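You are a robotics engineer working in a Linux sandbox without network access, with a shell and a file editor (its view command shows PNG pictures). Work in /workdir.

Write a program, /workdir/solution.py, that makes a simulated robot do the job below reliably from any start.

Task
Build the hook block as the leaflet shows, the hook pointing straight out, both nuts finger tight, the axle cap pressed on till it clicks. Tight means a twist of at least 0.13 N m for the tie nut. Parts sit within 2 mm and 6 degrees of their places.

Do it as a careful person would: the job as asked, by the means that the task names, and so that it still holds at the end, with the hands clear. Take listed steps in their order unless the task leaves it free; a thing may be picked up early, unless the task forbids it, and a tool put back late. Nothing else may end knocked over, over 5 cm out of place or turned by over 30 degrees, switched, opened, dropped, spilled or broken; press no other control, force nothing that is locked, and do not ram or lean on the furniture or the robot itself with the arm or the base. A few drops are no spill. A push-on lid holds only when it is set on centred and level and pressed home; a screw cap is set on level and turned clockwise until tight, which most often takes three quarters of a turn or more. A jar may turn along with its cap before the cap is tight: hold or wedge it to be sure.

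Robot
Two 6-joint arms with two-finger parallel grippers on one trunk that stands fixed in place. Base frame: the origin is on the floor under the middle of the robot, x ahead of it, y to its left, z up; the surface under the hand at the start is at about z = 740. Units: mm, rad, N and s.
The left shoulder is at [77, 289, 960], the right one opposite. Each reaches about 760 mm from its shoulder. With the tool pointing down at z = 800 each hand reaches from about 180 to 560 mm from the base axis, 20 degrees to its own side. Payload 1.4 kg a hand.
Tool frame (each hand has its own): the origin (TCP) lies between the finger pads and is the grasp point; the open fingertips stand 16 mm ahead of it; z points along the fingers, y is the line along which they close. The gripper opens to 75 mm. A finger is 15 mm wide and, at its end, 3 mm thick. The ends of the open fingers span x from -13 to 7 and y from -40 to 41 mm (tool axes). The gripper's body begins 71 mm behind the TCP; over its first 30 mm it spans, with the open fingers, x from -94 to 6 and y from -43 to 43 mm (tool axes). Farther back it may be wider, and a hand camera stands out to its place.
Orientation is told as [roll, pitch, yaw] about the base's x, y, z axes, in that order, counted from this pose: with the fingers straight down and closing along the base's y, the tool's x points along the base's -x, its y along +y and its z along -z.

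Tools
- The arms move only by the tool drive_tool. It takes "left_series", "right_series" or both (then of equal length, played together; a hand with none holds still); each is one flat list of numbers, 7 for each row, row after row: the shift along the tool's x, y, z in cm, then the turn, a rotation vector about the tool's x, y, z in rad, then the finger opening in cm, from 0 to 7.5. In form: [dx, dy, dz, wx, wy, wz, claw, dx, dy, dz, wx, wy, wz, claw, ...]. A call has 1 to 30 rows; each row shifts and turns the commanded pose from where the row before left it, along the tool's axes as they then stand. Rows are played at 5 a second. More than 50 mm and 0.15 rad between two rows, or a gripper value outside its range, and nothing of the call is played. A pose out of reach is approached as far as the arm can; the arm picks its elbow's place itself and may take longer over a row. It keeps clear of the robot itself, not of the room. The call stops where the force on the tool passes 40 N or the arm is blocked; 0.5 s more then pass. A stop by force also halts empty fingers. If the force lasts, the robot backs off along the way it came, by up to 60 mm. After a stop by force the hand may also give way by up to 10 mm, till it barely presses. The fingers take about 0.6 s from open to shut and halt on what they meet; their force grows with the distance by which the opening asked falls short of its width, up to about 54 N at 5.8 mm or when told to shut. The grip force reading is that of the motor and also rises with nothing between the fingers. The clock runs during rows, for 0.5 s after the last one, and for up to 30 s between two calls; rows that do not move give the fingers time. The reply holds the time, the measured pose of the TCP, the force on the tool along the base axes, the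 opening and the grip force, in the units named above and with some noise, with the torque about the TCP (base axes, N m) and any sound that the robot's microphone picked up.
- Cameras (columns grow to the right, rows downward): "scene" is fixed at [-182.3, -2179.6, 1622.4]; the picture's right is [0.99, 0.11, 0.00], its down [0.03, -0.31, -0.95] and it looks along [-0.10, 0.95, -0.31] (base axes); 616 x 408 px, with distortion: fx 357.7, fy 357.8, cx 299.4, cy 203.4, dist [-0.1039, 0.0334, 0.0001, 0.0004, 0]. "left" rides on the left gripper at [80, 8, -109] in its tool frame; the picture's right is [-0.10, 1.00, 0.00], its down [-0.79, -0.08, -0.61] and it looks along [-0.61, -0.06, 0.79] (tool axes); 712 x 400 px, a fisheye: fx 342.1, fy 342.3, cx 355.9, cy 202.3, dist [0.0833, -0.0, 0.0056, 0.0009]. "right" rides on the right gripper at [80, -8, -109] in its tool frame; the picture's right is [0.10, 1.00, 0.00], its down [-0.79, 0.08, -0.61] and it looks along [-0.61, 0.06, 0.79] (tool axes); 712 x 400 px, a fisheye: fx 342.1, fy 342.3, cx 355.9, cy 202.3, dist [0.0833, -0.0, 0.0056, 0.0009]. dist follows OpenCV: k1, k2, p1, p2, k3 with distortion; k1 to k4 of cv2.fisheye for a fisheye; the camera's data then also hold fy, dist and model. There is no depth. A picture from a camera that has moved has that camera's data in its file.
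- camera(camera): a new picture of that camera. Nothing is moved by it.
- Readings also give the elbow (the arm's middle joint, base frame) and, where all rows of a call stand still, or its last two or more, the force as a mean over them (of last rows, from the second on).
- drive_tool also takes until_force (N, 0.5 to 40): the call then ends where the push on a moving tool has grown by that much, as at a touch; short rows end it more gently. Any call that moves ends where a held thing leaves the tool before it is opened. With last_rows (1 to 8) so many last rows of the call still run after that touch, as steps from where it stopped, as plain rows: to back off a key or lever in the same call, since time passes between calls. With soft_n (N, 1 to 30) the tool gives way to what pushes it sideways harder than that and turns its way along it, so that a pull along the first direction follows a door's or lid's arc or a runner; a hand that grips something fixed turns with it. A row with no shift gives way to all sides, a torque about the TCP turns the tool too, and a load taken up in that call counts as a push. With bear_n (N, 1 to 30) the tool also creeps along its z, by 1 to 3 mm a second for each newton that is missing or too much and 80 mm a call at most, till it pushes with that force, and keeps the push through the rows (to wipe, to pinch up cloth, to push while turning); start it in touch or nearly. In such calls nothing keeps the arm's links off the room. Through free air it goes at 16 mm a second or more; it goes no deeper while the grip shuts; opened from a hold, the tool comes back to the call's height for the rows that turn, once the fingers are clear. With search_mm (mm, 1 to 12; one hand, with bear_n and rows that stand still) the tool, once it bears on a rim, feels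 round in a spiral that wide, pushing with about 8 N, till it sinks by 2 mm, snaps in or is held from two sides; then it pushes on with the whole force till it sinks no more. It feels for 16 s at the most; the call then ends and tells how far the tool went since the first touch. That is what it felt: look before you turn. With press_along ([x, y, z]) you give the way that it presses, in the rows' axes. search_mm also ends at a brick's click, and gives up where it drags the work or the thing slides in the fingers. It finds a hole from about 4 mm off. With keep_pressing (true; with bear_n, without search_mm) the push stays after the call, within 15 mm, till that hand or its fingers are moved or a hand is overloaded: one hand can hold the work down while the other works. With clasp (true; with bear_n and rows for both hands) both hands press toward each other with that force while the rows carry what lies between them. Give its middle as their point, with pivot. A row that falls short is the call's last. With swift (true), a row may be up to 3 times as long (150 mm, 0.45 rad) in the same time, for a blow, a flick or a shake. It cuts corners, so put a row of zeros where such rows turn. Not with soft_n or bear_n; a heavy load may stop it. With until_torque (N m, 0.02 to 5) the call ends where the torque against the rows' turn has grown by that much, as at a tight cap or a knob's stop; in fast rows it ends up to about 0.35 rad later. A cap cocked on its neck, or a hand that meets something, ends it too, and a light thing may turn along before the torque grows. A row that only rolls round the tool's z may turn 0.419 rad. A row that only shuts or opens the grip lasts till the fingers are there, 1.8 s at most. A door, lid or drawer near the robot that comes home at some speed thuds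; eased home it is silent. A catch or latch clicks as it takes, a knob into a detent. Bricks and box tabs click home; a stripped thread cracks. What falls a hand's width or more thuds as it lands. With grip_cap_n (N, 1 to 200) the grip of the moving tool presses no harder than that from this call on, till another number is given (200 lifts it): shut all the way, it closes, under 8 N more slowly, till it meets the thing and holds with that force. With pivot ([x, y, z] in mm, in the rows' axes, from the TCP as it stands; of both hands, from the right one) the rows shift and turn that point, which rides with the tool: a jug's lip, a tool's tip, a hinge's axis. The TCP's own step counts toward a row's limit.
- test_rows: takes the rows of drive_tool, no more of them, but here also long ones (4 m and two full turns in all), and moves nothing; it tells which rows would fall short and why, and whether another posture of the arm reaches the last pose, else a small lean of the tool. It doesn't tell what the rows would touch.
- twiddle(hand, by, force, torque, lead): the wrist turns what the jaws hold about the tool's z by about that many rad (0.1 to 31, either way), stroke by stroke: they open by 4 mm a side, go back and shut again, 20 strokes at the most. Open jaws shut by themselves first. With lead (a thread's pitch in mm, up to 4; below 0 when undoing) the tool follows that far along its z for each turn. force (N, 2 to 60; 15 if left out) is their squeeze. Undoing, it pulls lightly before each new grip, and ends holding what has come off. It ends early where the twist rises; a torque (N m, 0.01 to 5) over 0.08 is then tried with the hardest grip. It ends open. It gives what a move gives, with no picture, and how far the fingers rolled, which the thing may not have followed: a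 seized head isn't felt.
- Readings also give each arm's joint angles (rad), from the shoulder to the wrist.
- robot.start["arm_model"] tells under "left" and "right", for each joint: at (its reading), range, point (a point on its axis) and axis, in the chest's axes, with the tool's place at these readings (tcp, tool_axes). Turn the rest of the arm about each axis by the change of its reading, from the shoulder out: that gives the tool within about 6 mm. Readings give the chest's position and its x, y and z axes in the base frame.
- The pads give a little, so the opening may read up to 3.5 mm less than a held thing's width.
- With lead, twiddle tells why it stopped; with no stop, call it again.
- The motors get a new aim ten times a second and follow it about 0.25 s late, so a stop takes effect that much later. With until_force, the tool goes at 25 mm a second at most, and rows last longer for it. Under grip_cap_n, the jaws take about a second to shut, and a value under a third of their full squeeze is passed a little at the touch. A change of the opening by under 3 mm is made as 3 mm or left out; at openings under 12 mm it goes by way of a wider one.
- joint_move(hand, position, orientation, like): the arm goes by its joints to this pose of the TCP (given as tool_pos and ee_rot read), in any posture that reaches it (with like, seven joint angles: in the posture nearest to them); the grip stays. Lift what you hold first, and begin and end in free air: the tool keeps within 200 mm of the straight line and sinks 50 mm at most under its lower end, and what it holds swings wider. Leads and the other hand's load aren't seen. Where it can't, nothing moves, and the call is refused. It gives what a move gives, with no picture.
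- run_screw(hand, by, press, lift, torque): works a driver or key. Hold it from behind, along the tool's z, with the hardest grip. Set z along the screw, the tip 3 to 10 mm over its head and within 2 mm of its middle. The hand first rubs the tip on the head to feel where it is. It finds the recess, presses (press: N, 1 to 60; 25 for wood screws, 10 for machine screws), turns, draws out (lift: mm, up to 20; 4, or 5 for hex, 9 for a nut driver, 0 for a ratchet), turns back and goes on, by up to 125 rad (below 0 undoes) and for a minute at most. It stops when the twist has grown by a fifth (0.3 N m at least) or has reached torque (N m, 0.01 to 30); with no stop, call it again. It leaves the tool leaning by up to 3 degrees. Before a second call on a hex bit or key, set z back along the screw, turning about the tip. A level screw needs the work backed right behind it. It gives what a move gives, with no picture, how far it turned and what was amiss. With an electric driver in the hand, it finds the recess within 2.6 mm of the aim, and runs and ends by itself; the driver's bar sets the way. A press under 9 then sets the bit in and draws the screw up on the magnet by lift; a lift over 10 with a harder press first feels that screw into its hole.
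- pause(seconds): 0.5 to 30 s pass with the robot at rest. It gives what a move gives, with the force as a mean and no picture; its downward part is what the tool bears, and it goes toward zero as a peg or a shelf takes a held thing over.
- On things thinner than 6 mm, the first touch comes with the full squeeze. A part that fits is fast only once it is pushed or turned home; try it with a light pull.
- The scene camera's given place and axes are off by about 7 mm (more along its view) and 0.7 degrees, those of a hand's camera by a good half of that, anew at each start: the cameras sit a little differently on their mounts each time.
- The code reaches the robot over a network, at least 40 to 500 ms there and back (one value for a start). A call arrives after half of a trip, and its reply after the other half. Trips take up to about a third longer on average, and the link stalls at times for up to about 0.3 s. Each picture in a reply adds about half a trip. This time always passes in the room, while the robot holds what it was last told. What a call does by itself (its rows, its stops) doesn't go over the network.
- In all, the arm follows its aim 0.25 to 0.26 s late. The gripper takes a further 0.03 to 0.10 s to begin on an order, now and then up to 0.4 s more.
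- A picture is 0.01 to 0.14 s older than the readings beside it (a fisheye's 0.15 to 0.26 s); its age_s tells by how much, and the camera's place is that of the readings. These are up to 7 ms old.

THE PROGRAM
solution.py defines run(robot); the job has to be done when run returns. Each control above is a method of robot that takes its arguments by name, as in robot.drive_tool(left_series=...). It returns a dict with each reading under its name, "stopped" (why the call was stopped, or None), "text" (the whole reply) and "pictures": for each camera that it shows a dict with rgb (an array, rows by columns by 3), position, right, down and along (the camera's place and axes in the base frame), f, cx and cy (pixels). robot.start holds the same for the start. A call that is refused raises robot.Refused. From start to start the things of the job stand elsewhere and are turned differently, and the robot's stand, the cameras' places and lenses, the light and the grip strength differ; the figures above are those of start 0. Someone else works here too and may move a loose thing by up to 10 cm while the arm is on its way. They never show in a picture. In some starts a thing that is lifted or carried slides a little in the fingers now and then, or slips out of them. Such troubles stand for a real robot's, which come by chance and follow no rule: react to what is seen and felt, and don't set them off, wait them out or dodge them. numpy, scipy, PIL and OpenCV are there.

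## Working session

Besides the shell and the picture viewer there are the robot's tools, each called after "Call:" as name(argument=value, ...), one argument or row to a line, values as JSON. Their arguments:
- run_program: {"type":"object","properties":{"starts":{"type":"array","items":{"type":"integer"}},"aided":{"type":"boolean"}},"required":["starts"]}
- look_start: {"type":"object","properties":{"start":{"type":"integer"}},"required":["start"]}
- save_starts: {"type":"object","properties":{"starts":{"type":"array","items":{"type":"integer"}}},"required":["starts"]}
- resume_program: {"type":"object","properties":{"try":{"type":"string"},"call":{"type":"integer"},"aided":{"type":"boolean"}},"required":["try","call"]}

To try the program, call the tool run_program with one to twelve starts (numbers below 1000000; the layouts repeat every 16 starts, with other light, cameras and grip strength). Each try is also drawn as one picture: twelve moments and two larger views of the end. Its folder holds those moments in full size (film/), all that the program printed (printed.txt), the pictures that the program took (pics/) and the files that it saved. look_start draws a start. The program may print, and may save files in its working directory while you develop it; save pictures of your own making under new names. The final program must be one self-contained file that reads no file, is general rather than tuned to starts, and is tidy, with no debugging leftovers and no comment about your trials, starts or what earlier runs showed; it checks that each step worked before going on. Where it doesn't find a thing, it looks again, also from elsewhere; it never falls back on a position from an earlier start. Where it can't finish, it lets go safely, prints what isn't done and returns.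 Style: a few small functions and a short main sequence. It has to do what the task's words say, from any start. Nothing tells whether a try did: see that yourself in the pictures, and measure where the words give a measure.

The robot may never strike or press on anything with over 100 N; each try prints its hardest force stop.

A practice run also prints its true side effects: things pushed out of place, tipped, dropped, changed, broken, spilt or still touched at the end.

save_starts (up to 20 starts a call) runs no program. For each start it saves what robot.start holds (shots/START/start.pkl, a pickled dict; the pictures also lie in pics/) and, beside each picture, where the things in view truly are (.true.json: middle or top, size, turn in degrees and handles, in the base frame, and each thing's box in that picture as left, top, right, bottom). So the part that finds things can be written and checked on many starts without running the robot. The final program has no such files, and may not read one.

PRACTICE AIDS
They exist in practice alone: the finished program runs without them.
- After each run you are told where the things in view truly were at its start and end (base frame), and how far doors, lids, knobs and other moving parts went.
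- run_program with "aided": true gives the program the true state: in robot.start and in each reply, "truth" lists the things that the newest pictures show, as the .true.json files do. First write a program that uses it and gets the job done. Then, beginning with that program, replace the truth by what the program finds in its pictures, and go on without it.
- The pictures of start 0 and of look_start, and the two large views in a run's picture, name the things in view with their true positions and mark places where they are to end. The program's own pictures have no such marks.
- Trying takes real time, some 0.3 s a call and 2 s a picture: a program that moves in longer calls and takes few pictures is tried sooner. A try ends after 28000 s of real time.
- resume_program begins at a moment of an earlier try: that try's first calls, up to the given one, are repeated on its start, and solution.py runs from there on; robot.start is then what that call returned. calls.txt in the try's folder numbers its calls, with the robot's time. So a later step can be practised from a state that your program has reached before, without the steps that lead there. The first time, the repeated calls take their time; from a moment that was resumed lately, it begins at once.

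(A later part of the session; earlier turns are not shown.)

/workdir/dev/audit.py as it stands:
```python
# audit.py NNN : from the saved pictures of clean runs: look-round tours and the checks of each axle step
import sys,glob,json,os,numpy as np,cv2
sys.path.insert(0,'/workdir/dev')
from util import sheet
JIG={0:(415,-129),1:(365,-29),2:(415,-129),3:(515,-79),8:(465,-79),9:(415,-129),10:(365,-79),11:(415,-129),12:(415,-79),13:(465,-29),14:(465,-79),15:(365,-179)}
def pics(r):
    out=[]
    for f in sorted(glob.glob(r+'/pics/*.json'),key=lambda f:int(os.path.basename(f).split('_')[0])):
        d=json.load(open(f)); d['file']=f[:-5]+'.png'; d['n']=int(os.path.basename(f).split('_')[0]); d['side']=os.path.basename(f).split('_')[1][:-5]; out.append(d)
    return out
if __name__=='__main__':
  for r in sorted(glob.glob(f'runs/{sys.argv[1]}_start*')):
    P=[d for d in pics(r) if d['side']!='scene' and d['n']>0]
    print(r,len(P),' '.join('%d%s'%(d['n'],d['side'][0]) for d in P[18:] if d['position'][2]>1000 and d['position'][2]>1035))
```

Call:
run_program(
  starts=[288,289,290,291,292,293,294,295,296,297,298,299],
)

```text
start 288: the program ran to its end; ended at 1386 s after 651 calls; force stops 0; side effects: none; picture: runs/067_start288/film.png
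truly, at the start (base frame, mm): sheave washer middle [367.0, 284.0, 741.0], turned -46.0 degrees; sheave bush middle [322.0, 18.0, 748.0], turned -3.0 degrees; rope sheave middle [382.0, 99.0, 748.0], turned -84.0 degrees; sheave washer middle [284.0, 250.0, 757.0], turned -105.0 degrees; sheave bush middle [534.0, 301.0, 748.0], turned 163.0 degrees; rope sheave middle [266.0, 238.0, 748.0], turned 80.0 degrees; sheave washer middle [428.0, 65.0, 750.0], turned -133.0 degrees; spacer tube middle [233.0, 24.0, 761.0], turned -116.0 degrees; spacer tube middle [325.0, -241.0, 761.0], turned -165.0 degrees; crosshead with hook middle [547.0, -262.0, 759.0], turned -85.0 degrees; drilled cheek middle [531.0, -440.0, 760.0], turned -64.0 degrees; tie nut middle [289.0, -305.0, 746.0], turned 132.0 degrees; tie nut middle [356.0, -558.0, 746.0], turned -174.0 degrees; axle cap middle [319.0, -137.0, 746.0], turned -132.0 degrees; studded cheek middle [415.0, -129.0, 786.0], turned -90.0 degrees; hook rest middle [400.0, -390.0, 748.0], turned -90.0 degrees
truly, at the end (base frame, mm): sheave washer middle [415.0, -105.0, 795.0], turned -167.0 degrees; rope sheave middle [415.0, -105.0, 767.0], turned -119.0 degrees; rope sheave middle [415.0, -105.0, 786.0], turned -162.0 degrees; spacer tube middle [414.0, -51.0, 777.0], turned -147.0 degrees; spacer tube middle [415.0, -159.0, 777.0], turned -111.0 degrees; crosshead with hook middle [414.0, -238.0, 777.0], turned -90.0 degrees; drilled cheek middle [415.0, -129.0, 802.0], turned -90.0 degrees; tie nut middle [415.0, -51.0, 812.0], turned 15.0 degrees; tie nut middle [415.0, -159.0, 812.0], turned 72.0 degrees; axle cap middle [415.0, -105.0, 813.0], turned -116.0 degrees; hook rest middle [400.0, -390.0, 748.0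], turned -90.0 degrees; cheek rest middle [531.0, -440.0, 748.0], turned -64.0 degrees
The hook block is built.

start 289: the program ran to its end; ended at 1590 s after 799 calls; force stops 0; side effects: none; picture: runs/067_start289/film.png
truly, at the start (base frame, mm): sheave washer middle [255.0, 136.0, 741.0], turned -10.0 degrees; sheave bush middle [194.0, 50.0, 748.0], turned -8.0 degrees; rope sheave middle [553.0, 241.0, 748.0], turned 135.0 degrees; sheave washer middle [518.0, 375.0, 741.0], turned 115.0 degrees; sheave bush middle [499.0, 91.0, 748.0], turned -110.0 degrees; rope sheave middle [318.0, 276.0, 748.0], turned -62.0 degrees; sheave washer middle [420.0, 139.0, 753.0], turned 96.0 degrees; spacer tube middle [363.0, -197.0, 761.0], turned -89.0 degrees; spacer tube middle [471.0, 13.0, 761.0], turned 59.0 degrees; crosshead with hook middle [272.0, -302.0, 777.0], turned -66.0 degrees; drilled cheek middle [459.0, -293.0, 760.0], turned -109.0 degrees; tie nut middle [190.0, -401.0, 746.0], turned 155.0 degrees; tie nut middle [254.0, 82.0, 746.0], turned 3.0 degrees; axle cap middle [445.0, -130.0, 746.0], turned -114.0 degrees; studded cheek middle [365.0, -29.0, 786.0], turned -90.0 degrees; long washer rest middle [428.0, 239.0, 748.0], turned -84.0 degrees
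truly, at the end (base frame, mm): rope sheave middle [365.0, -4.0, 786.0], turned 107.0 degrees; rope sheave middle [365.0, -5.0, 767.0], turned 58.0 degrees; crosshead with hook middle [364.0, -137.0, 777.0], turned -90.0 degrees; drilled cheek middle [364.0, -29.0, 802.0], turned -90.0 degrees; tie nut middle [365.0, 49.0, 812.0], turned 75.0 degrees; tie nut middle [365.0, -59.0, 812.0], turned 13.0 degrees; axle cap middle [365.0, -5.0, 813.0], turned 11.0 degrees; hook rest middle [261.0, -273.0, 748.0], turned -66.0 degrees; long washer rest middle [428.0, 239.0, 748.0], turned -84.0 degrees; cheek rest middle [459.0, -293.0, 748.0], turned -109.0 degrees
The hook block is built.

start 290: the program ran to its end; ended at 1729 s after 708 calls; force stops 0; side effects: none; picture: runs/067_start290/film.png
truly, at the start (base frame, mm): sheave washer middle [397.0, 289.0, 741.0], turned -97.0 degrees; sheave bush middle [247.0, 158.0, 748.0], turned 153.0 degrees; rope sheave middle [294.0, 43.0, 748.0], turned -47.0 degrees; sheave washer middle [609.0, 194.0, 741.0], turned 177.0 degrees; sheave bush middle [333.0, -154.0, 748.0], turned 177.0 degrees; rope sheave middle [338.0, 249.0, 748.0], turned 159.0 degrees; sheave washer middle [547.0, -22.0, 741.0], turned -25.0 degrees; spacer tube middle [281.0, -105.0, 761.0], turned 40.0 degrees; spacer tube middle [318.0, -57.0, 761.0], turned 155.0 degrees; crosshead with hook middle [544.0, -175.0, 759.0], turned -50.0 degrees; drilled cheek middle [546.0, -446.0, 760.0], turned -71.0 degrees; tie nut middle [248.0, -345.0, 746.0], turned -163.0 degrees; tie nut middle [290.0, -287.0, 746.0], turned -96.0 degrees; axle cap middle [316.0, -213.0, 746.0], turned -38.0 degrees; studded cheek middle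 [415.0, -129.0, 786.0], turned -90.0 degrees; long washer rest middle [568.0, 98.0, 748.0], turned -88.0 degrees
truly, at the end (base frame, mm): rope sheave middle [415.0, -105.0, 767.0], turned 110.0 degrees; sheave washer middle [414.0, -105.0, 795.0], turned 131.0 degrees; rope sheave middle [415.0, -105.0, 786.0], turned -66.0 degrees; spacer tube middle [415.0, -51.0, 777.0], turned 71.0 degrees; spacer tube middle [415.0, -159.0, 777.0], turned -174.0 degrees; crosshead with hook middle [414.0, -238.0, 777.0], turned -89.0 degrees; drilled cheek middle [415.0, -129.0, 802.0], turned -90.0 degrees; tie nut middle [414.0, -51.0, 812.0], turned 73.0 degrees; tie nut middle [415.0, -159.0, 812.0], turned 136.0 degrees; axle cap middle [415.0, -105.0, 813.0], turned -20.0 degrees; hook rest middle [400.0, -390.0, 748.0], turned -90.0 degrees; cheek rest middle [546.0, -446.0, 748.0], turned -71.0 degrees; studded cheek middle [415.0, -129.0, 786.0], turned -90.0 degrees
The hook block is built.

start 291: the program ran to its end; ended at 1660 s after 840 calls; force stops 0; side effects: none; picture: runs/067_start291/film.png
truly, at the start (base frame, mm): sheave washer middle [375.0, 250.0, 741.0], turned 113.0 degrees; sheave bush middle [413.0, -143.0, 748.0], turned 0.0 degrees; rope sheave middle [444.0, 117.0, 748.0], turned 72.0 degrees; sheave washer middle [432.0, 229.0, 741.0], turned 125.0 degrees; sheave bush middle [402.0, -24.0, 748.0], turned -58.0 degrees; rope sheave middle [470.0, 366.0, 748.0], turned -122.0 degrees; sheave washer middle [499.0, 129.0, 750.0], turned -2.0 degrees; spacer tube middle [624.0, -149.0, 761.0], turned -52.0 degrees; spacer tube middle [690.0, -96.0, 761.0], turned -98.0 degrees; crosshead with hook middle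 [398.0, -485.0, 759.0], turned 82.0 degrees; drilled cheek middle [634.0, -401.0, 760.0], turned -105.0 degrees; tie nut middle [418.0, -207.0, 746.0], turned 70.0 degrees; axle cap middle [415.0, -354.0, 746.0], turned -51.0 degrees; studded cheek middle [515.0, -79.0, 786.0], turned -90.0 degrees; hook rest middle [500.0, -340.0, 748.0], turned -90.0 degrees; long washer rest middle [600.0, 190.0, 748.0], turned -90.0 degrees
truly, at the end (base frame, mm): rope sheave middle [515.0, -55.0, 767.0], turned 54.0 degrees; rope sheave middle [515.0, -55.0, 786.0], turned -113.0 degrees; spacer tube middle [515.0, -109.0, 777.0], turned 21.0 degrees; spacer tube middle [515.0, -1.0, 777.0], turned -51.0 degrees; crosshead with hook middle [514.0, -188.0, 777.0], turned -90.0 degrees; drilled cheek middle [515.0, -79.0, 802.0], turned -90.0 degrees; tie nut middle [515.0, -1.0, 812.0], turned -106.0 degrees; tie nut middle [515.0, -109.0, 812.0], turned 75.0 degrees; axle cap middle [515.0, -55.0, 813.0], turned -52.0 degrees; hook rest middle [500.0, -340.0, 748.0], turned -90.0 degrees
The hook block is built.

start 292: the program ran to its end; ended at 2030 s after 805 calls; force stops 0; side effects: none; picture: runs/067_start292/film.png
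truly, at the start (base frame, mm): sheave washer middle [336.0, 276.0, 741.0], turned -133.0 degrees; sheave bush middle [400.0, 235.0, 748.0], turned -17.0 degrees; rope sheave middle [446.0, 127.0, 748.0], turned -102.0 degrees; sheave washer middle [401.0, 294.0, 741.0], turned -146.0 degrees; sheave bush middle [571.0, -135.0, 748.0], turned -153.0 degrees; rope sheave middle [646.0, 216.0, 748.0], turned 18.0 degrees; sheave washer middle [306.0, 99.0, 741.0], turned 22.0 degrees; spacer tube middle [653.0, 3.0, 761.0], turned -16.0 degrees; spacer tube middle [366.0, -356.0, 761.0], turned 133.0 degrees; crosshead with hook middle [360.0, -215.0, 761.0], turned 79.0 degrees; drilled cheek middle [551.0, -408.0, 760.0], turned -93.0 degrees; tie nut middle [356.0, -61.0, 746.0], turned -29.0 degrees; tie nut middle [310.0, -227.0, 746.0], turned 80.0 degrees; hook rest middle [450.0, -340.0, 748.0], turned -90.0 degrees; cheek rest middle [551.0, -408.0, 748.0], turned -93.0 degrees; long washer rest middle [550.0, 190.0, 748.0], turned -90.0 degrees
truly, at the end (base frame, mm): sheave washer middle [465.0, -55.0, 795.0], turned -104.0 degrees; rope sheave middle [466.0, -54.0, 767.0], turned 67.0 degrees; rope sheave middle [465.0, -55.0, 786.0], turned -3.0 degrees; spacer tube middle [465.0, -1.0, 777.0], turned 10.0 degrees; spacer tube middle [465.0, -109.0, 777.0], turned 133.0 degrees; crosshead with hook middle [464.0, -188.0, 777.0], turned -90.0 degrees; drilled cheek middle [465.0, -79.0, 802.0], turned -90.0 degrees; tie nut middle [465.0, -1.0, 812.0], turned -47.0 degrees; tie nut middle [465.0, -109.0, 812.0], turned 135.0 degrees; axle cap middle [465.0, -55.0, 813.0], turned 170.0 degrees; hook rest middle [450.0, -340.0, 748.0], turned -90.0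 degrees; cheek rest middle [551.0, -408.0, 748.0], turned -93.0 degrees
The hook block is built.

start 293: the program ran to its end; ended at 1682 s after 705 calls; force stops 0; side effects: none; picture: runs/067_start293/film.png
truly, at the start (base frame, mm): sheave washer middle [502.0, -5.0, 741.0], turned -93.0 degrees; sheave bush middle [261.0, 136.0, 748.0], turned -123.0 degrees; rope sheave middle [391.0, 163.0, 748.0], turned 165.0 degrees; sheave washer middle [259.0, 138.0, 757.0], turned 98.0 degrees; sheave bush middle [295.0, 17.0, 748.0], turned 39.0 degrees; rope sheave middle [337.0, 365.0, 748.0], turned -4.0 degrees; sheave washer middle [566.0, 407.0, 741.0], turned 142.0 degrees; spacer tube middle [340.0, 79.0, 761.0], turned -168.0 degrees; spacer tube middle [284.0, -85.0, 761.0], turned 56.0 degrees; crosshead with hook middle [547.0, -137.0, 760.0], turned 12.0 degrees; drilled cheek middle [519.0, -336.0, 760.0], turned -105.0 degrees; tie nut middle [585.0, -38.0, 746.0], turned -99.0 degrees; tie nut middle [463.0, -210.0, 746.0], turned -15.0 degrees; axle cap middle [239.0, -140.0, 746.0], turned 82.0 degrees; long washer rest middle [499.0, 294.0, 748.0], turned -97.0 degrees; studded cheek middle [415.0, -29.0, 786.0], turned -90.0 degrees
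truly, at the end (base frame, mm): rope sheave middle [415.0, -5.0, 786.0], turned 135.0 degrees; rope sheave middle [415.0, -5.0, 767.0], turned 163.0 degrees; spacer tube middle [415.0, -59.0, 777.0], turned 115.0 degrees; crosshead with hook middle [413.0, -138.0, 777.0], turned -90.0 degrees; drilled cheek middle [415.0, -29.0, 802.0], turned -90.0 degrees; tie nut middle [415.0, 49.0, 812.0], turned -104.0 degrees; tie nut middle [415.0, -59.0, 812.0], turned 133.0 degrees; axle cap middle [415.0, -5.0, 813.0], turned -171.0 degrees; hook rest middle [400.0, -290.0, 748.0], turned -90.0 degrees; long washer rest middle [499.0, 294.0, 748.0], turned -97.0 degrees; cheek rest middle [519.0, -336.0, 748.0], turned -105.0 degrees
The hook block is built.

start 294: the program ran to its end; ended at 1610 s after 734 calls; force stops 0; side effects: none; picture: runs/067_start294/film.png
truly, at the start (base frame, mm): sheave washer middle [354.0, 355.0, 741.0], turned -52.0 degrees; sheave bush middle [481.0, 2.0, 748.0], turned -167.0 degrees; rope sheave middle [219.0, 190.0, 748.0], turned 85.0 degrees; sheave washer middle [445.0, 22.0, 741.0], turned -22.0 degrees; sheave bush middle [554.0, 96.0, 748.0], turned 113.0 degrees; rope sheave middle [332.0, 253.0, 748.0], turned -88.0 degrees; sheave washer middle [293.0, 100.0, 741.0], turned -78.0 degrees; spacer tube middle [308.0, 176.0, 761.0], turned -110.0 degrees; spacer tube middle [321.0, -257.0, 761.0], turned -145.0 degrees; crosshead with hook middle [488.0, -104.0, 759.0], turned 130.0 degrees; drilled cheek middle [465.0, -381.0, 760.0], turned -105.0 degrees; tie nut middle [467.0, -209.0, 746.0], turned 55.0 degrees; tie nut middle [269.0, -114.0, 746.0], turned 6.0 degrees; axle cap middle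 [221.0, -263.0, 746.0], turned 93.0 degrees; studded cheek middle [365.0, -79.0, 786.0], turned -90.0 degrees; long washer rest middle [450.0, 190.0, 748.0], turned -90.0 degrees
truly, at the end (base frame, mm): rope sheave middle [365.0, -55.0, 786.0], turned -175.0 degrees; rope sheave middle [365.0, -55.0, 767.0], turned 15.0 degrees; sheave washer middle [365.0, -55.0, 795.0], turned 57.0 degrees; spacer tube middle [364.0, -1.0, 777.0], turned -20.0 degrees; spacer tube middle [365.0, -109.0, 777.0], turned -11.0 degrees; crosshead with hook middle [364.0, -188.0, 777.0], turned -90.0 degrees; drilled cheek middle [365.0, -79.0, 802.0], turned -90.0 degrees; tie nut middle [365.0, -109.0, 812.0], turned -105.0 degrees; tie nut middle [365.0, -1.0, 812.0], turned -45.0 degrees; axle cap middle [365.0, -55.0, 813.0], turned -11.0 degrees; hook rest middle [350.0, -340.0, 748.0], turned -90.0 degrees; cheek rest middle [465.0, -381.0, 748.0], turned -105.0 degrees; long washer rest middle [450.0, 190.0, 748.0], turned -90.0 degrees
The hook block is built.

start 295: the program ran to its end; ended at 1538 s after 756 calls; force stops 0; side effects: none; picture: runs/067_start295/film.png
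truly, at the start (base frame, mm): sheave washer middle [610.0, 240.0, 741.0], turned 12.0 degrees; sheave bush middle [574.0, 162.0, 748.0], turned -151.0 degrees; rope sheave middle [384.0, 186.0, 748.0], turned 56.0 degrees; sheave washer middle [326.0, 56.0, 741.0], turned 15.0 degrees; sheave bush middle [294.0, -84.0, 748.0], turned 121.0 degrees; rope sheave middle [468.0, 416.0, 748.0], turned -97.0 degrees; sheave washer middle [547.0, 310.0, 745.0], turned 35.0 degrees; spacer tube middle [273.0, 48.0, 761.0], turned -95.0 degrees; spacer tube middle [252.0, -319.0, 761.0], turned -81.0 degrees; crosshead with hook middle [332.0, -301.0, 759.0], turned 101.0 degrees; drilled cheek middle [527.0, -358.0, 760.0], turned -103.0 degrees; tie nut middle [483.0, -78.0, 746.0], turned -19.0 degrees; tie nut middle [540.0, -76.0, 746.0], turned 73.0 degrees; axle cap middle [245.0, -167.0, 746.0], turned 74.0 degrees; studded cheek middle [415.0, -29.0, 786.0], turned -90.0 degrees; hook rest middle [400.0, -290.0, 748.0], turned -90.0 degrees
truly, at the end (base frame, mm): rope sheave middle [415.0, -5.0, 767.0], turned 41.0 degrees; rope sheave middle [415.0, -6.0, 786.0], turned -131.0 degrees; spacer tube middle [415.0, -59.0, 777.0], turned -110.0 degrees; crosshead with hook middle [414.0, -138.0, 777.0], turned -90.0 degrees; drilled cheek middle [415.0, -29.0, 802.0], turned -90.0 degrees; tie nut middle [415.0, 49.0, 812.0], turned 14.0 degrees; tie nut middle [415.0, -59.0, 812.0], turned 75.0 degrees; axle cap middle [415.0, -5.0, 813.0], turned -48.0 degrees; hook rest middle [400.0, -290.0, 748.0], turned -90.0 degrees; cheek rest middle [527.0, -358.0, 748.0], turned -103.0 degrees; long washer rest middle [498.0, 244.0, 748.0], turned -97.0 degrees
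The hook block is built.

start 296: the program ran to its end; ended at 527 s after 244 calls; force stops 0; side effects: none; picture: runs/067_start296/film.png
truly, at the start (base frame, mm): sheave washer middle [290.0, 183.0, 741.0], turned 15.0 degrees; sheave bush middle [734.0, 141.0, 748.0], turned 32.0 degrees; rope sheave middle [447.0, 254.0, 748.0], turned 98.0 degrees; sheave washer middle [443.0, 176.0, 741.0], turned 179.0 degrees; sheave bush middle [293.0, -5.0, 748.0], turned -175.0 degrees; rope sheave middle [336.0, 298.0, 748.0], turned 0.0 degrees; sheave washer middle [606.0, 181.0, 741.0], turned -118.0 degrees; spacer tube middle [331.0, 131.0, 761.0], turned 30.0 degrees; spacer tube middle [622.0, -21.0, 761.0], turned -142.0 degrees; crosshead with hook middle [333.0, -199.0, 760.0], turned 103.0 degrees; drilled cheek middle [553.0, -411.0, 760.0], turned -109.0 degrees; tie nut middle [322.0, -48.0, 746.0], turned 89.0 degrees; tie nut middle [376.0, -48.0, 746.0], turned -15.0 degrees; axle cap middle [499.0, -245.0, 746.0], turned -84.0 degrees; studded cheek middle [465.0, -79.0, 786.0], turned -90.0 degrees; long washer rest middle [550.0, 190.0, 748.0], turned -90.0 degrees
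truly, at the end (base frame, mm): sheave washer middle [290.0, 183.0, 741.0], turned 15.0 degrees; sheave bush middle [734.0, 141.0, 748.0], turned 32.0 degrees; rope sheave middle [465.0, -56.0, 781.0], turned 78.0 degrees; rope sheave middle [467.0, 3.0, 765.0], turned -173.0 degrees; sheave washer middle [606.0, 181.0, 741.0], turned -118.0 degrees; spacer tube middle [331.0, 131.0, 761.0], turned 30.0 degrees; spacer tube middle [622.0, -21.0, 761.0], turned -142.0 degrees; crosshead with hook middle [333.0, -199.0, 760.0], turned 103.0 degrees; drilled cheek middle [553.0, -411.0, 760.0], turned -109.0 degrees; tie nut middle [322.0, -48.0, 746.0], turned 89.0 degrees; tie nut middle [376.0, -48.0, 746.0], turned -15.0 degrees; axle cap middle [499.0, -245.0, 746.0], turned -84.0 degrees; hook rest middle [450.0, -340.0, 748.0], turned -90.0 degrees; cheek rest middle [553.0, -411.0, 748.0], turned -109.0 degrees
Stopped: the sheave sticks above its seat. Not done: sheave, washer, bush, sheave, washer, spacer, spacer, crosshead, drilled cheek, nut, nut, axle cap, hook straight out

start 297: the program ran to its end; ended at 1535 s after 649 calls; force stops 0; side effects: none; picture: runs/067_start297/film.png
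truly, at the start (base frame, mm): sheave washer middle [411.0, 282.0, 741.0], turned 149.0 degrees; sheave bush middle [498.0, 0.0, 748.0], turned 170.0 degrees; rope sheave middle [414.0, 117.0, 748.0], turned -3.0 degrees; sheave washer middle [308.0, -30.0, 741.0], turned -65.0 degrees; sheave bush middle [528.0, -130.0, 748.0], turned 126.0 degrees; rope sheave middle [353.0, 233.0, 748.0], turned -94.0 degrees; sheave washer middle [318.0, 300.0, 741.0], turned 141.0 degrees; spacer tube middle [404.0, 2.0, 761.0], turned 121.0 degrees; spacer tube middle [290.0, -156.0, 761.0], turned -23.0 degrees; crosshead with hook middle [283.0, -555.0, 759.0], turned -104.0 degrees; drilled cheek middle [540.0, -405.0, 760.0], turned -90.0 degrees; tie nut middle [276.0, -310.0, 746.0], turned -35.0 degrees; tie nut middle [471.0, -319.0, 746.0], turned -124.0 degrees; axle cap middle [310.0, -102.0, 746.0], turned 162.0 degrees; studded cheek middle [415.0, -129.0, 786.0], turned -90.0 degrees; hook rest middle [400.0, -390.0, 748.0], turned -90.0 degrees
truly, at the end (base frame, mm): rope sheave middle [415.0, -105.0, 767.0], turned -8.0 degrees; rope sheave middle [415.0, -105.0, 786.0], turned 70.0 degrees; sheave washer middle [415.0, -105.0, 795.0], turned 33.0 degrees; spacer tube middle [415.0, -159.0, 777.0], turned 87.0 degrees; spacer tube middle [415.0, -51.0, 777.0], turned 22.0 degrees; crosshead with hook middle [414.0, -238.0, 777.0], turned -90.0 degrees; drilled cheek middle [415.0, -129.0, 802.0], turned -90.0 degrees; tie nut middle [415.0, -51.0, 812.0], turned -105.0 degrees; tie nut middle [415.0, -159.0, 812.0], turned -105.0 degrees; axle cap middle [415.0, -105.0, 813.0], turned 178.0 degrees; hook rest middle [400.0, -390.0, 748.0], turned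 -90.0 degrees; cheek rest middle [540.0, -405.0, 748.0], turned -90.0 degrees
The hook block is built.

start 298: the program ran to its end; ended at 1392 s after 622 calls; force stops 0; side effects: none; picture: runs/067_start298/film.png
truly, at the start (base frame, mm): sheave washer middle [279.0, 228.0, 741.0], turned 1.0 degrees; sheave bush middle [497.0, -32.0, 748.0], turned 50.0 degrees; rope sheave middle [325.0, 189.0, 748.0], turned -102.0 degrees; sheave washer middle [289.0, -66.0, 741.0], turned -151.0 degrees; sheave bush middle [267.0, 281.0, 748.0], turned 117.0 degrees; rope sheave middle [567.0, 207.0, 748.0], turned 46.0 degrees; sheave washer middle [532.0, 207.0, 757.0], turned -47.0 degrees; spacer tube middle [231.0, -127.0, 761.0], turned 173.0 degrees; spacer tube middle [480.0, 35.0, 761.0], turned -86.0 degrees; crosshead with hook middle [307.0, -362.0, 777.0], turned 103.0 degrees; drilled cheek middle [444.0, -374.0, 760.0], turned -81.0 degrees; tie nut middle [460.0, -205.0, 746.0], turned -150.0 degrees; tie nut middle [224.0, -201.0, 746.0], turned 154.0 degrees; axle cap middle [277.0, -141.0, 746.0], turned 7.0 degrees; studded cheek middle [365.0, -79.0, 786.0], turned -90.0 degrees; long washer rest middle [450.0, 190.0, 748.0], turned -90.0 degrees
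truly, at the end (base frame, mm): rope sheave middle [365.0, -56.0, 767.0], turned 14.0 degrees; rope sheave middle [365.0, -55.0, 786.0], turned -5.0 degrees; crosshead with hook middle [363.0, -188.0, 777.0], turned -90.0 degrees; drilled cheek middle [365.0, -79.0, 802.0], turned -90.0 degrees; tie nut middle [365.0, -109.0, 812.0], turned -167.0 degrees; tie nut middle [365.0, -1.0, 812.0], turned 73.0 degrees; axle cap middle [365.0, -55.0, 813.0], turned 22.0 degrees; hook rest middle [326.0, -352.0, 748.0], turned -100.0 degrees; cheek rest middle [444.0, -374.0, 748.0], turned -81.0 degrees; long washer rest middle [450.0, 190.0, 748.0], turned -90.0 degrees
The hook block is built.

start 299: the program ran to its end; ended at 1545 s after 733 calls; force stops 0; side effects: none; picture: runs/067_start299/film.png
truly, at the start (base frame, mm): sheave washer middle [273.0, 17.0, 741.0], turned -90.0 degrees; sheave bush middle [271.0, -37.0, 748.0], turned 175.0 degrees; rope sheave middle [329.0, 57.0, 748.0], turned -69.0 degrees; sheave washer middle [374.0, 24.0, 750.0], turned -68.0 degrees; sheave bush middle [444.0, 262.0, 748.0], turned 116.0 degrees; rope sheave middle [280.0, 190.0, 748.0], turned -160.0 degrees; sheave washer middle [554.0, -73.0, 741.0], turned -57.0 degrees; spacer tube middle [647.0, 55.0, 761.0], turned -26.0 degrees; spacer tube middle [516.0, -252.0, 761.0], turned -65.0 degrees; crosshead with hook middle [275.0, -137.0, 759.0], turned 105.0 degrees; drilled cheek middle [535.0, -404.0, 760.0], turned -73.0 degrees; tie nut middle [325.0, -415.0, 746.0], turned 135.0 degrees; tie nut middle [243.0, -429.0, 746.0], turned 151.0 degrees; axle cap middle [298.0, -309.0, 746.0], turned 161.0 degrees; studded cheek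 middle [415.0, -129.0, 786.0], turned -90.0 degrees; hook rest middle [400.0, -390.0, 748.0], turned -90.0 degrees
truly, at the end (base frame, mm): rope sheave middle [415.0, -105.0, 767.0], turned -130.0 degrees; sheave washer middle [414.0, -105.0, 795.0], turned -81.0 degrees; rope sheave middle [414.0, -105.0, 786.0], turned -176.0 degrees; spacer tube middle [414.0, -51.0, 777.0], turned -85.0 degrees; spacer tube middle [415.0, -159.0, 777.0], turned -66.0 degrees; crosshead with hook middle [413.0, -237.0, 777.0], turned -90.0 degrees; drilled cheek middle [415.0, -128.0, 802.0], turned -90.0 degrees; tie nut middle [415.0, -159.0, 812.0], turned 135.0 degrees; tie nut middle [414.0, -51.0, 812.0], turned 135.0 degrees; axle cap middle [415.0, -105.0, 813.0], turned -62.0 degrees; hook rest middle [400.0, -390.0, 748.0], turned -90.0 degrees; cheek rest middle [535.0, -404.0, 748.0], turned -73.0 degrees
The hook block is built.
```

```bash
cd /workdir; cat runs/067_start296/printed.txt | tail; ls runs/067_start296/pics | wc -l; tail -80 runs/067_start296/calls.txt | cut -c1-200; python3 dev/audit.py 067
```

```text
Stopped: the sheave sticks above its seat. Not done: sheave, washer, bush, sheave, washer, spacer, spacer, crosshead, drilled cheek, nut, nut, axle cap, hook straight out
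146
165 374.8 s drive_tool
166 376.2 s drive_tool
167 376.3 s camera
168 378.1 s drive_tool
169 379.5 s drive_tool
170 380.9 s drive_tool
171 382.4 s drive_tool
172 382.5 s camera
173 384.2 s drive_tool
174 385.6 s drive_tool
175 385.8 s camera
176 387.6 s drive_tool
177 389.0 s drive_tool
178 390.4 s drive_tool
179 391.9 s drive_tool
180 392.0 s camera
181 393.8 s drive_tool
182 395.2 s drive_tool
183 396.7 s drive_tool
184 398.1 s drive_tool
185 398.2 s camera
186 400.0 s drive_tool
187 401.4 s drive_tool
188 402.9 s drive_tool
189 404.3 s drive_tool
190 404.4 s camera
191 406.2 s drive_tool
192 407.6 s drive_tool
193 409.0 s drive_tool
194 415.6 s drive_tool
195 417.3 s drive_tool
196 417.4 s camera
197 418.9 s drive_tool
198 420.0 s drive_tool
199 421.8 s drive_tool
200 426.3 s drive_tool
201 426.4 s camera
202 434.0 s drive_tool
203 440.4 s drive_tool
204 440.6 s camera
205 442.7 s drive_tool
206 444.1 s drive_tool
207 447.2 s drive_tool
208 449.8 s drive_tool
209 452.4 s drive_tool
210 454.7 s drive_tool
211 457.1 s drive_tool
212 457.2 s camera
213 461.4 s drive_tool
214 461.5 s camera
215 463.5 s drive_tool
216 464.9 s drive_tool
217 467.9 s drive_tool
218 470.6 s drive_tool
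219 473.2 s drive_tool
220 475.4 s drive_tool
221 477.9 s drive_tool
222 478.0 s camera
223 482.2 s drive_tool
224 482.4 s camera
225 484.3 s drive_tool
226 485.7 s drive_tool
227 488.8 s drive_tool
228 491.4 s drive_tool
229 494.1 s drive_tool
230 496.3 s drive_tool
231 498.7 s drive_tool
232 498.9 s camera
233 502.8 s drive_tool
234 502.9 s camera
235 504.9 s drive_tool
236 507.9 s drive_tool
237 510.6 s drive_tool
238 513.2 s drive_tool
239 515.4 s drive_tool
240 517.9 s drive_tool
241 518.0 s camera
242 520.3 s drive_tool
243 522.1 s drive_tool
244 527.4 s drive_tool
runs/067_start288 163 
runs/067_start289 186 
runs/067_start290 176 94r 97r 99r 106r
runs/067_start291 205 337l 339l 341l 347l 463r 465r 468r 474r
runs/067_start292 195 192l 194l 197l 203l
runs/067_start293 180 101r 104r 106r 108r 113r 202l 204l 206l 208l 213l
runs/067_start294 174 
runs/067_start295 197 144l 146l 148l 155l 272l 274l 276l 282l 644r 646r 648r 652r 654r
runs/067_start296 70 162l 164l 166l 173l
runs/067_start297 168 286l 288l 290l 296l
runs/067_start298 160 
runs/067_start299 179 61r 63r 66r 73r
```

View /workdir/runs/067_start296/film.png

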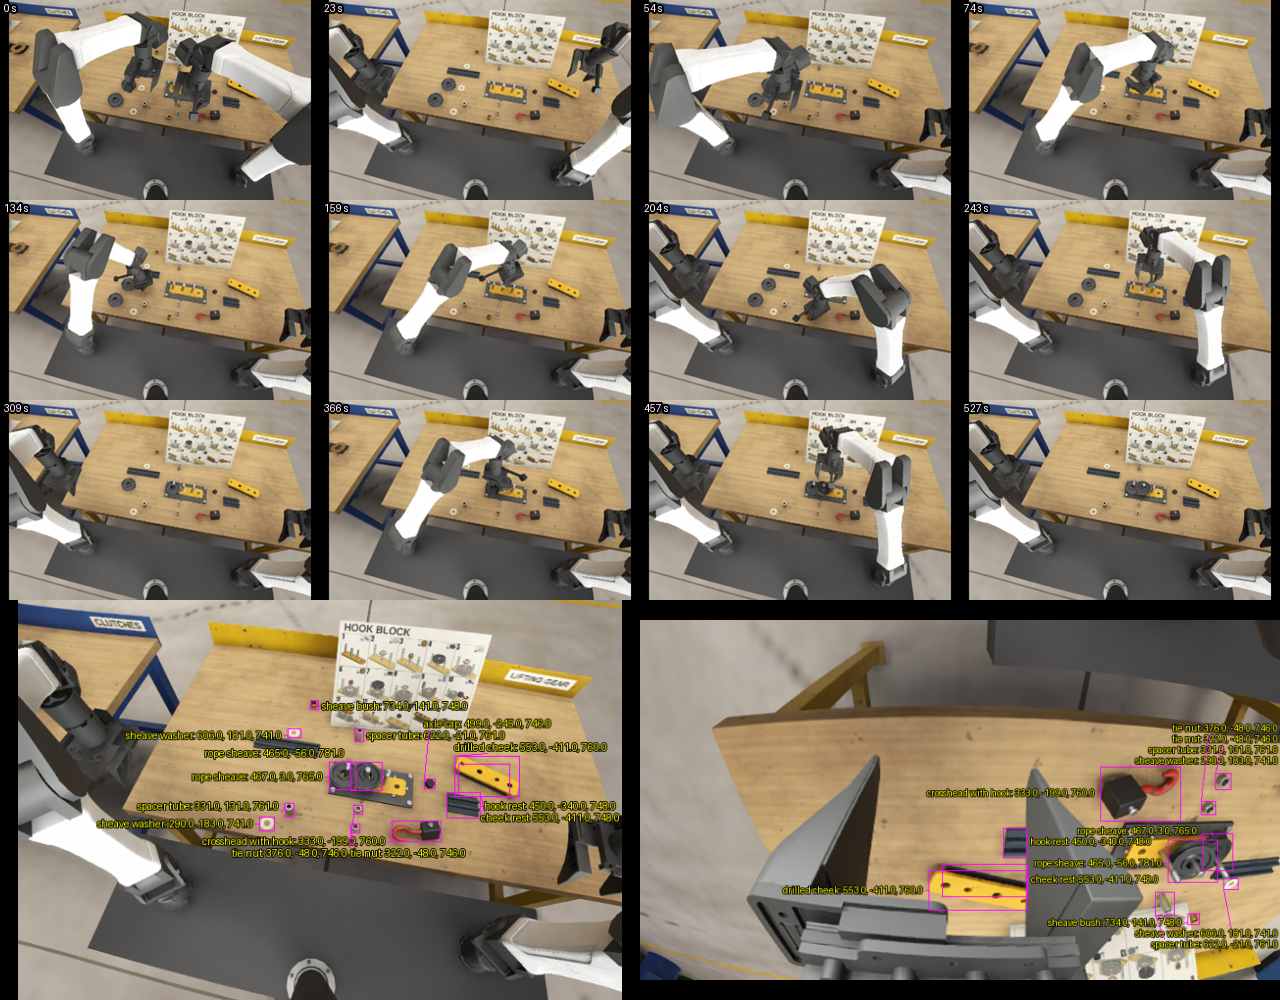

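```bash
cd /workdir && ls runs/067_start296/pics | grep png | tr '\n' ' '; cat tmp/d19.py; sed -n 140,166p runs/067_start296/calls.txt; python3 tmp/d19.py 067_start296 140 166
```

```text
000_left.png 000_right.png 000_scene.png 004_right.png 006_right.png 009_right.png 011_right.png 014_right.png 016_right.png 019_right.png 021_right.png 024_right.png 028_left.png 031_left.png 033_left.png 036_left.png 038_left.png 041_left.png 044_left.png 046_left.png 049_left.png 052_left.png 054_left.png 064_left.png 067_left.png 073_left.png 079_left.png 085_left.png 089_left.png 093_left.png 099_left.png 103_right.png 105_right.png 111_right.png 114_right.png 120_right.png 123_right.png 127_right.png 133_right.png 137_left.png 139_left.png 145_left.png 150_left.png 155_left.png 157_left.png 159_left.png 162_left.png 164_left.png 166_left.png 168_left.png 170_left.png 173_left.png 176_left.png 178_left.png 184_left.png 187_left.png 193_left.png 198_left.png 203_left.png 207_left.png 212_left.png 217_left.png 222_left.png 229_left.png 234_left.png 238_right.png 247_right.png 249_right.png 257_right.png 260_right.png 268_right.png 270_right.png 278_right.png import sys; sys.path.insert(0,'/workdir/dev')
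from audit import *
r,a,b=sys.argv[1],int(sys.argv[2]),int(sys.argv[3])
P=[d for d in pics('runs/'+r) if a<=d['n']<=b and d['side']!='scene']
ims=[cv2.resize(cv2.imread(d['file'])[:,:,::-1],(445,250)) for d in P]
sheet(ims,'tmp/a.png',4,labels=['#%d %s %s'%(d['n'],d['side'][0],np.round(d['position']).astype(int)) for d in P])
140 319.4 s camera
141 323.3 s drive_tool
142 323.4 s camera
143 325.8 s drive_tool
144 325.9 s camera
145 346.7 s drive_tool
146 346.8 s camera
147 348.7 s drive_tool
148 348.8 s camera
149 350.4 s drive_tool
150 351.8 s drive_tool
151 353.2 s drive_tool
152 355.0 s drive_tool
153 356.5 s drive_tool
154 356.6 s camera
155 358.5 s drive_tool
156 363.2 s drive_tool
157 363.4 s camera
158 365.8 s drive_tool
159 367.2 s drive_tool
160 368.6 s drive_tool
161 370.0 s drive_tool
162 370.1 s camera
163 371.9 s drive_tool
164 373.3 s drive_tool
165 374.8 s drive_tool
166 376.2 s drive_tool
```

```bash
cd /workdir && wc -l src/*; cat src/z_main.py
```

```text
   85 src/a_geometry.py
   86 src/b_outlines.py
  190 src/c_view.py
  243 src/d_arm.py
   67 src/e_survey.py
  263 src/f_parts.py
  130 src/g_finding.py
  172 src/h_plan.py
   78 src/i_bench.py
  253 src/j_handling.py
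  104 src/k_fastening.py
   65 src/y_steps.py
   12 src/z_main.py
 1748 total
def run(robot):
    bench, left = Bench(robot), list(SEATS)
    try:
        bench.survey()
        while left:
            build(bench, left[0])
            left.pop(0)
        straighten(bench, next(seat for seat in SEATS if seat.kind is CROSSHEAD))
        print('The hook block is built.')
    except Exception as trouble:
        print(f'Stopped: {trouble}. Not done:', ', '.join([seat.kind.name for seat in left] + ['hook straight out']))
    withdraw(bench)
```

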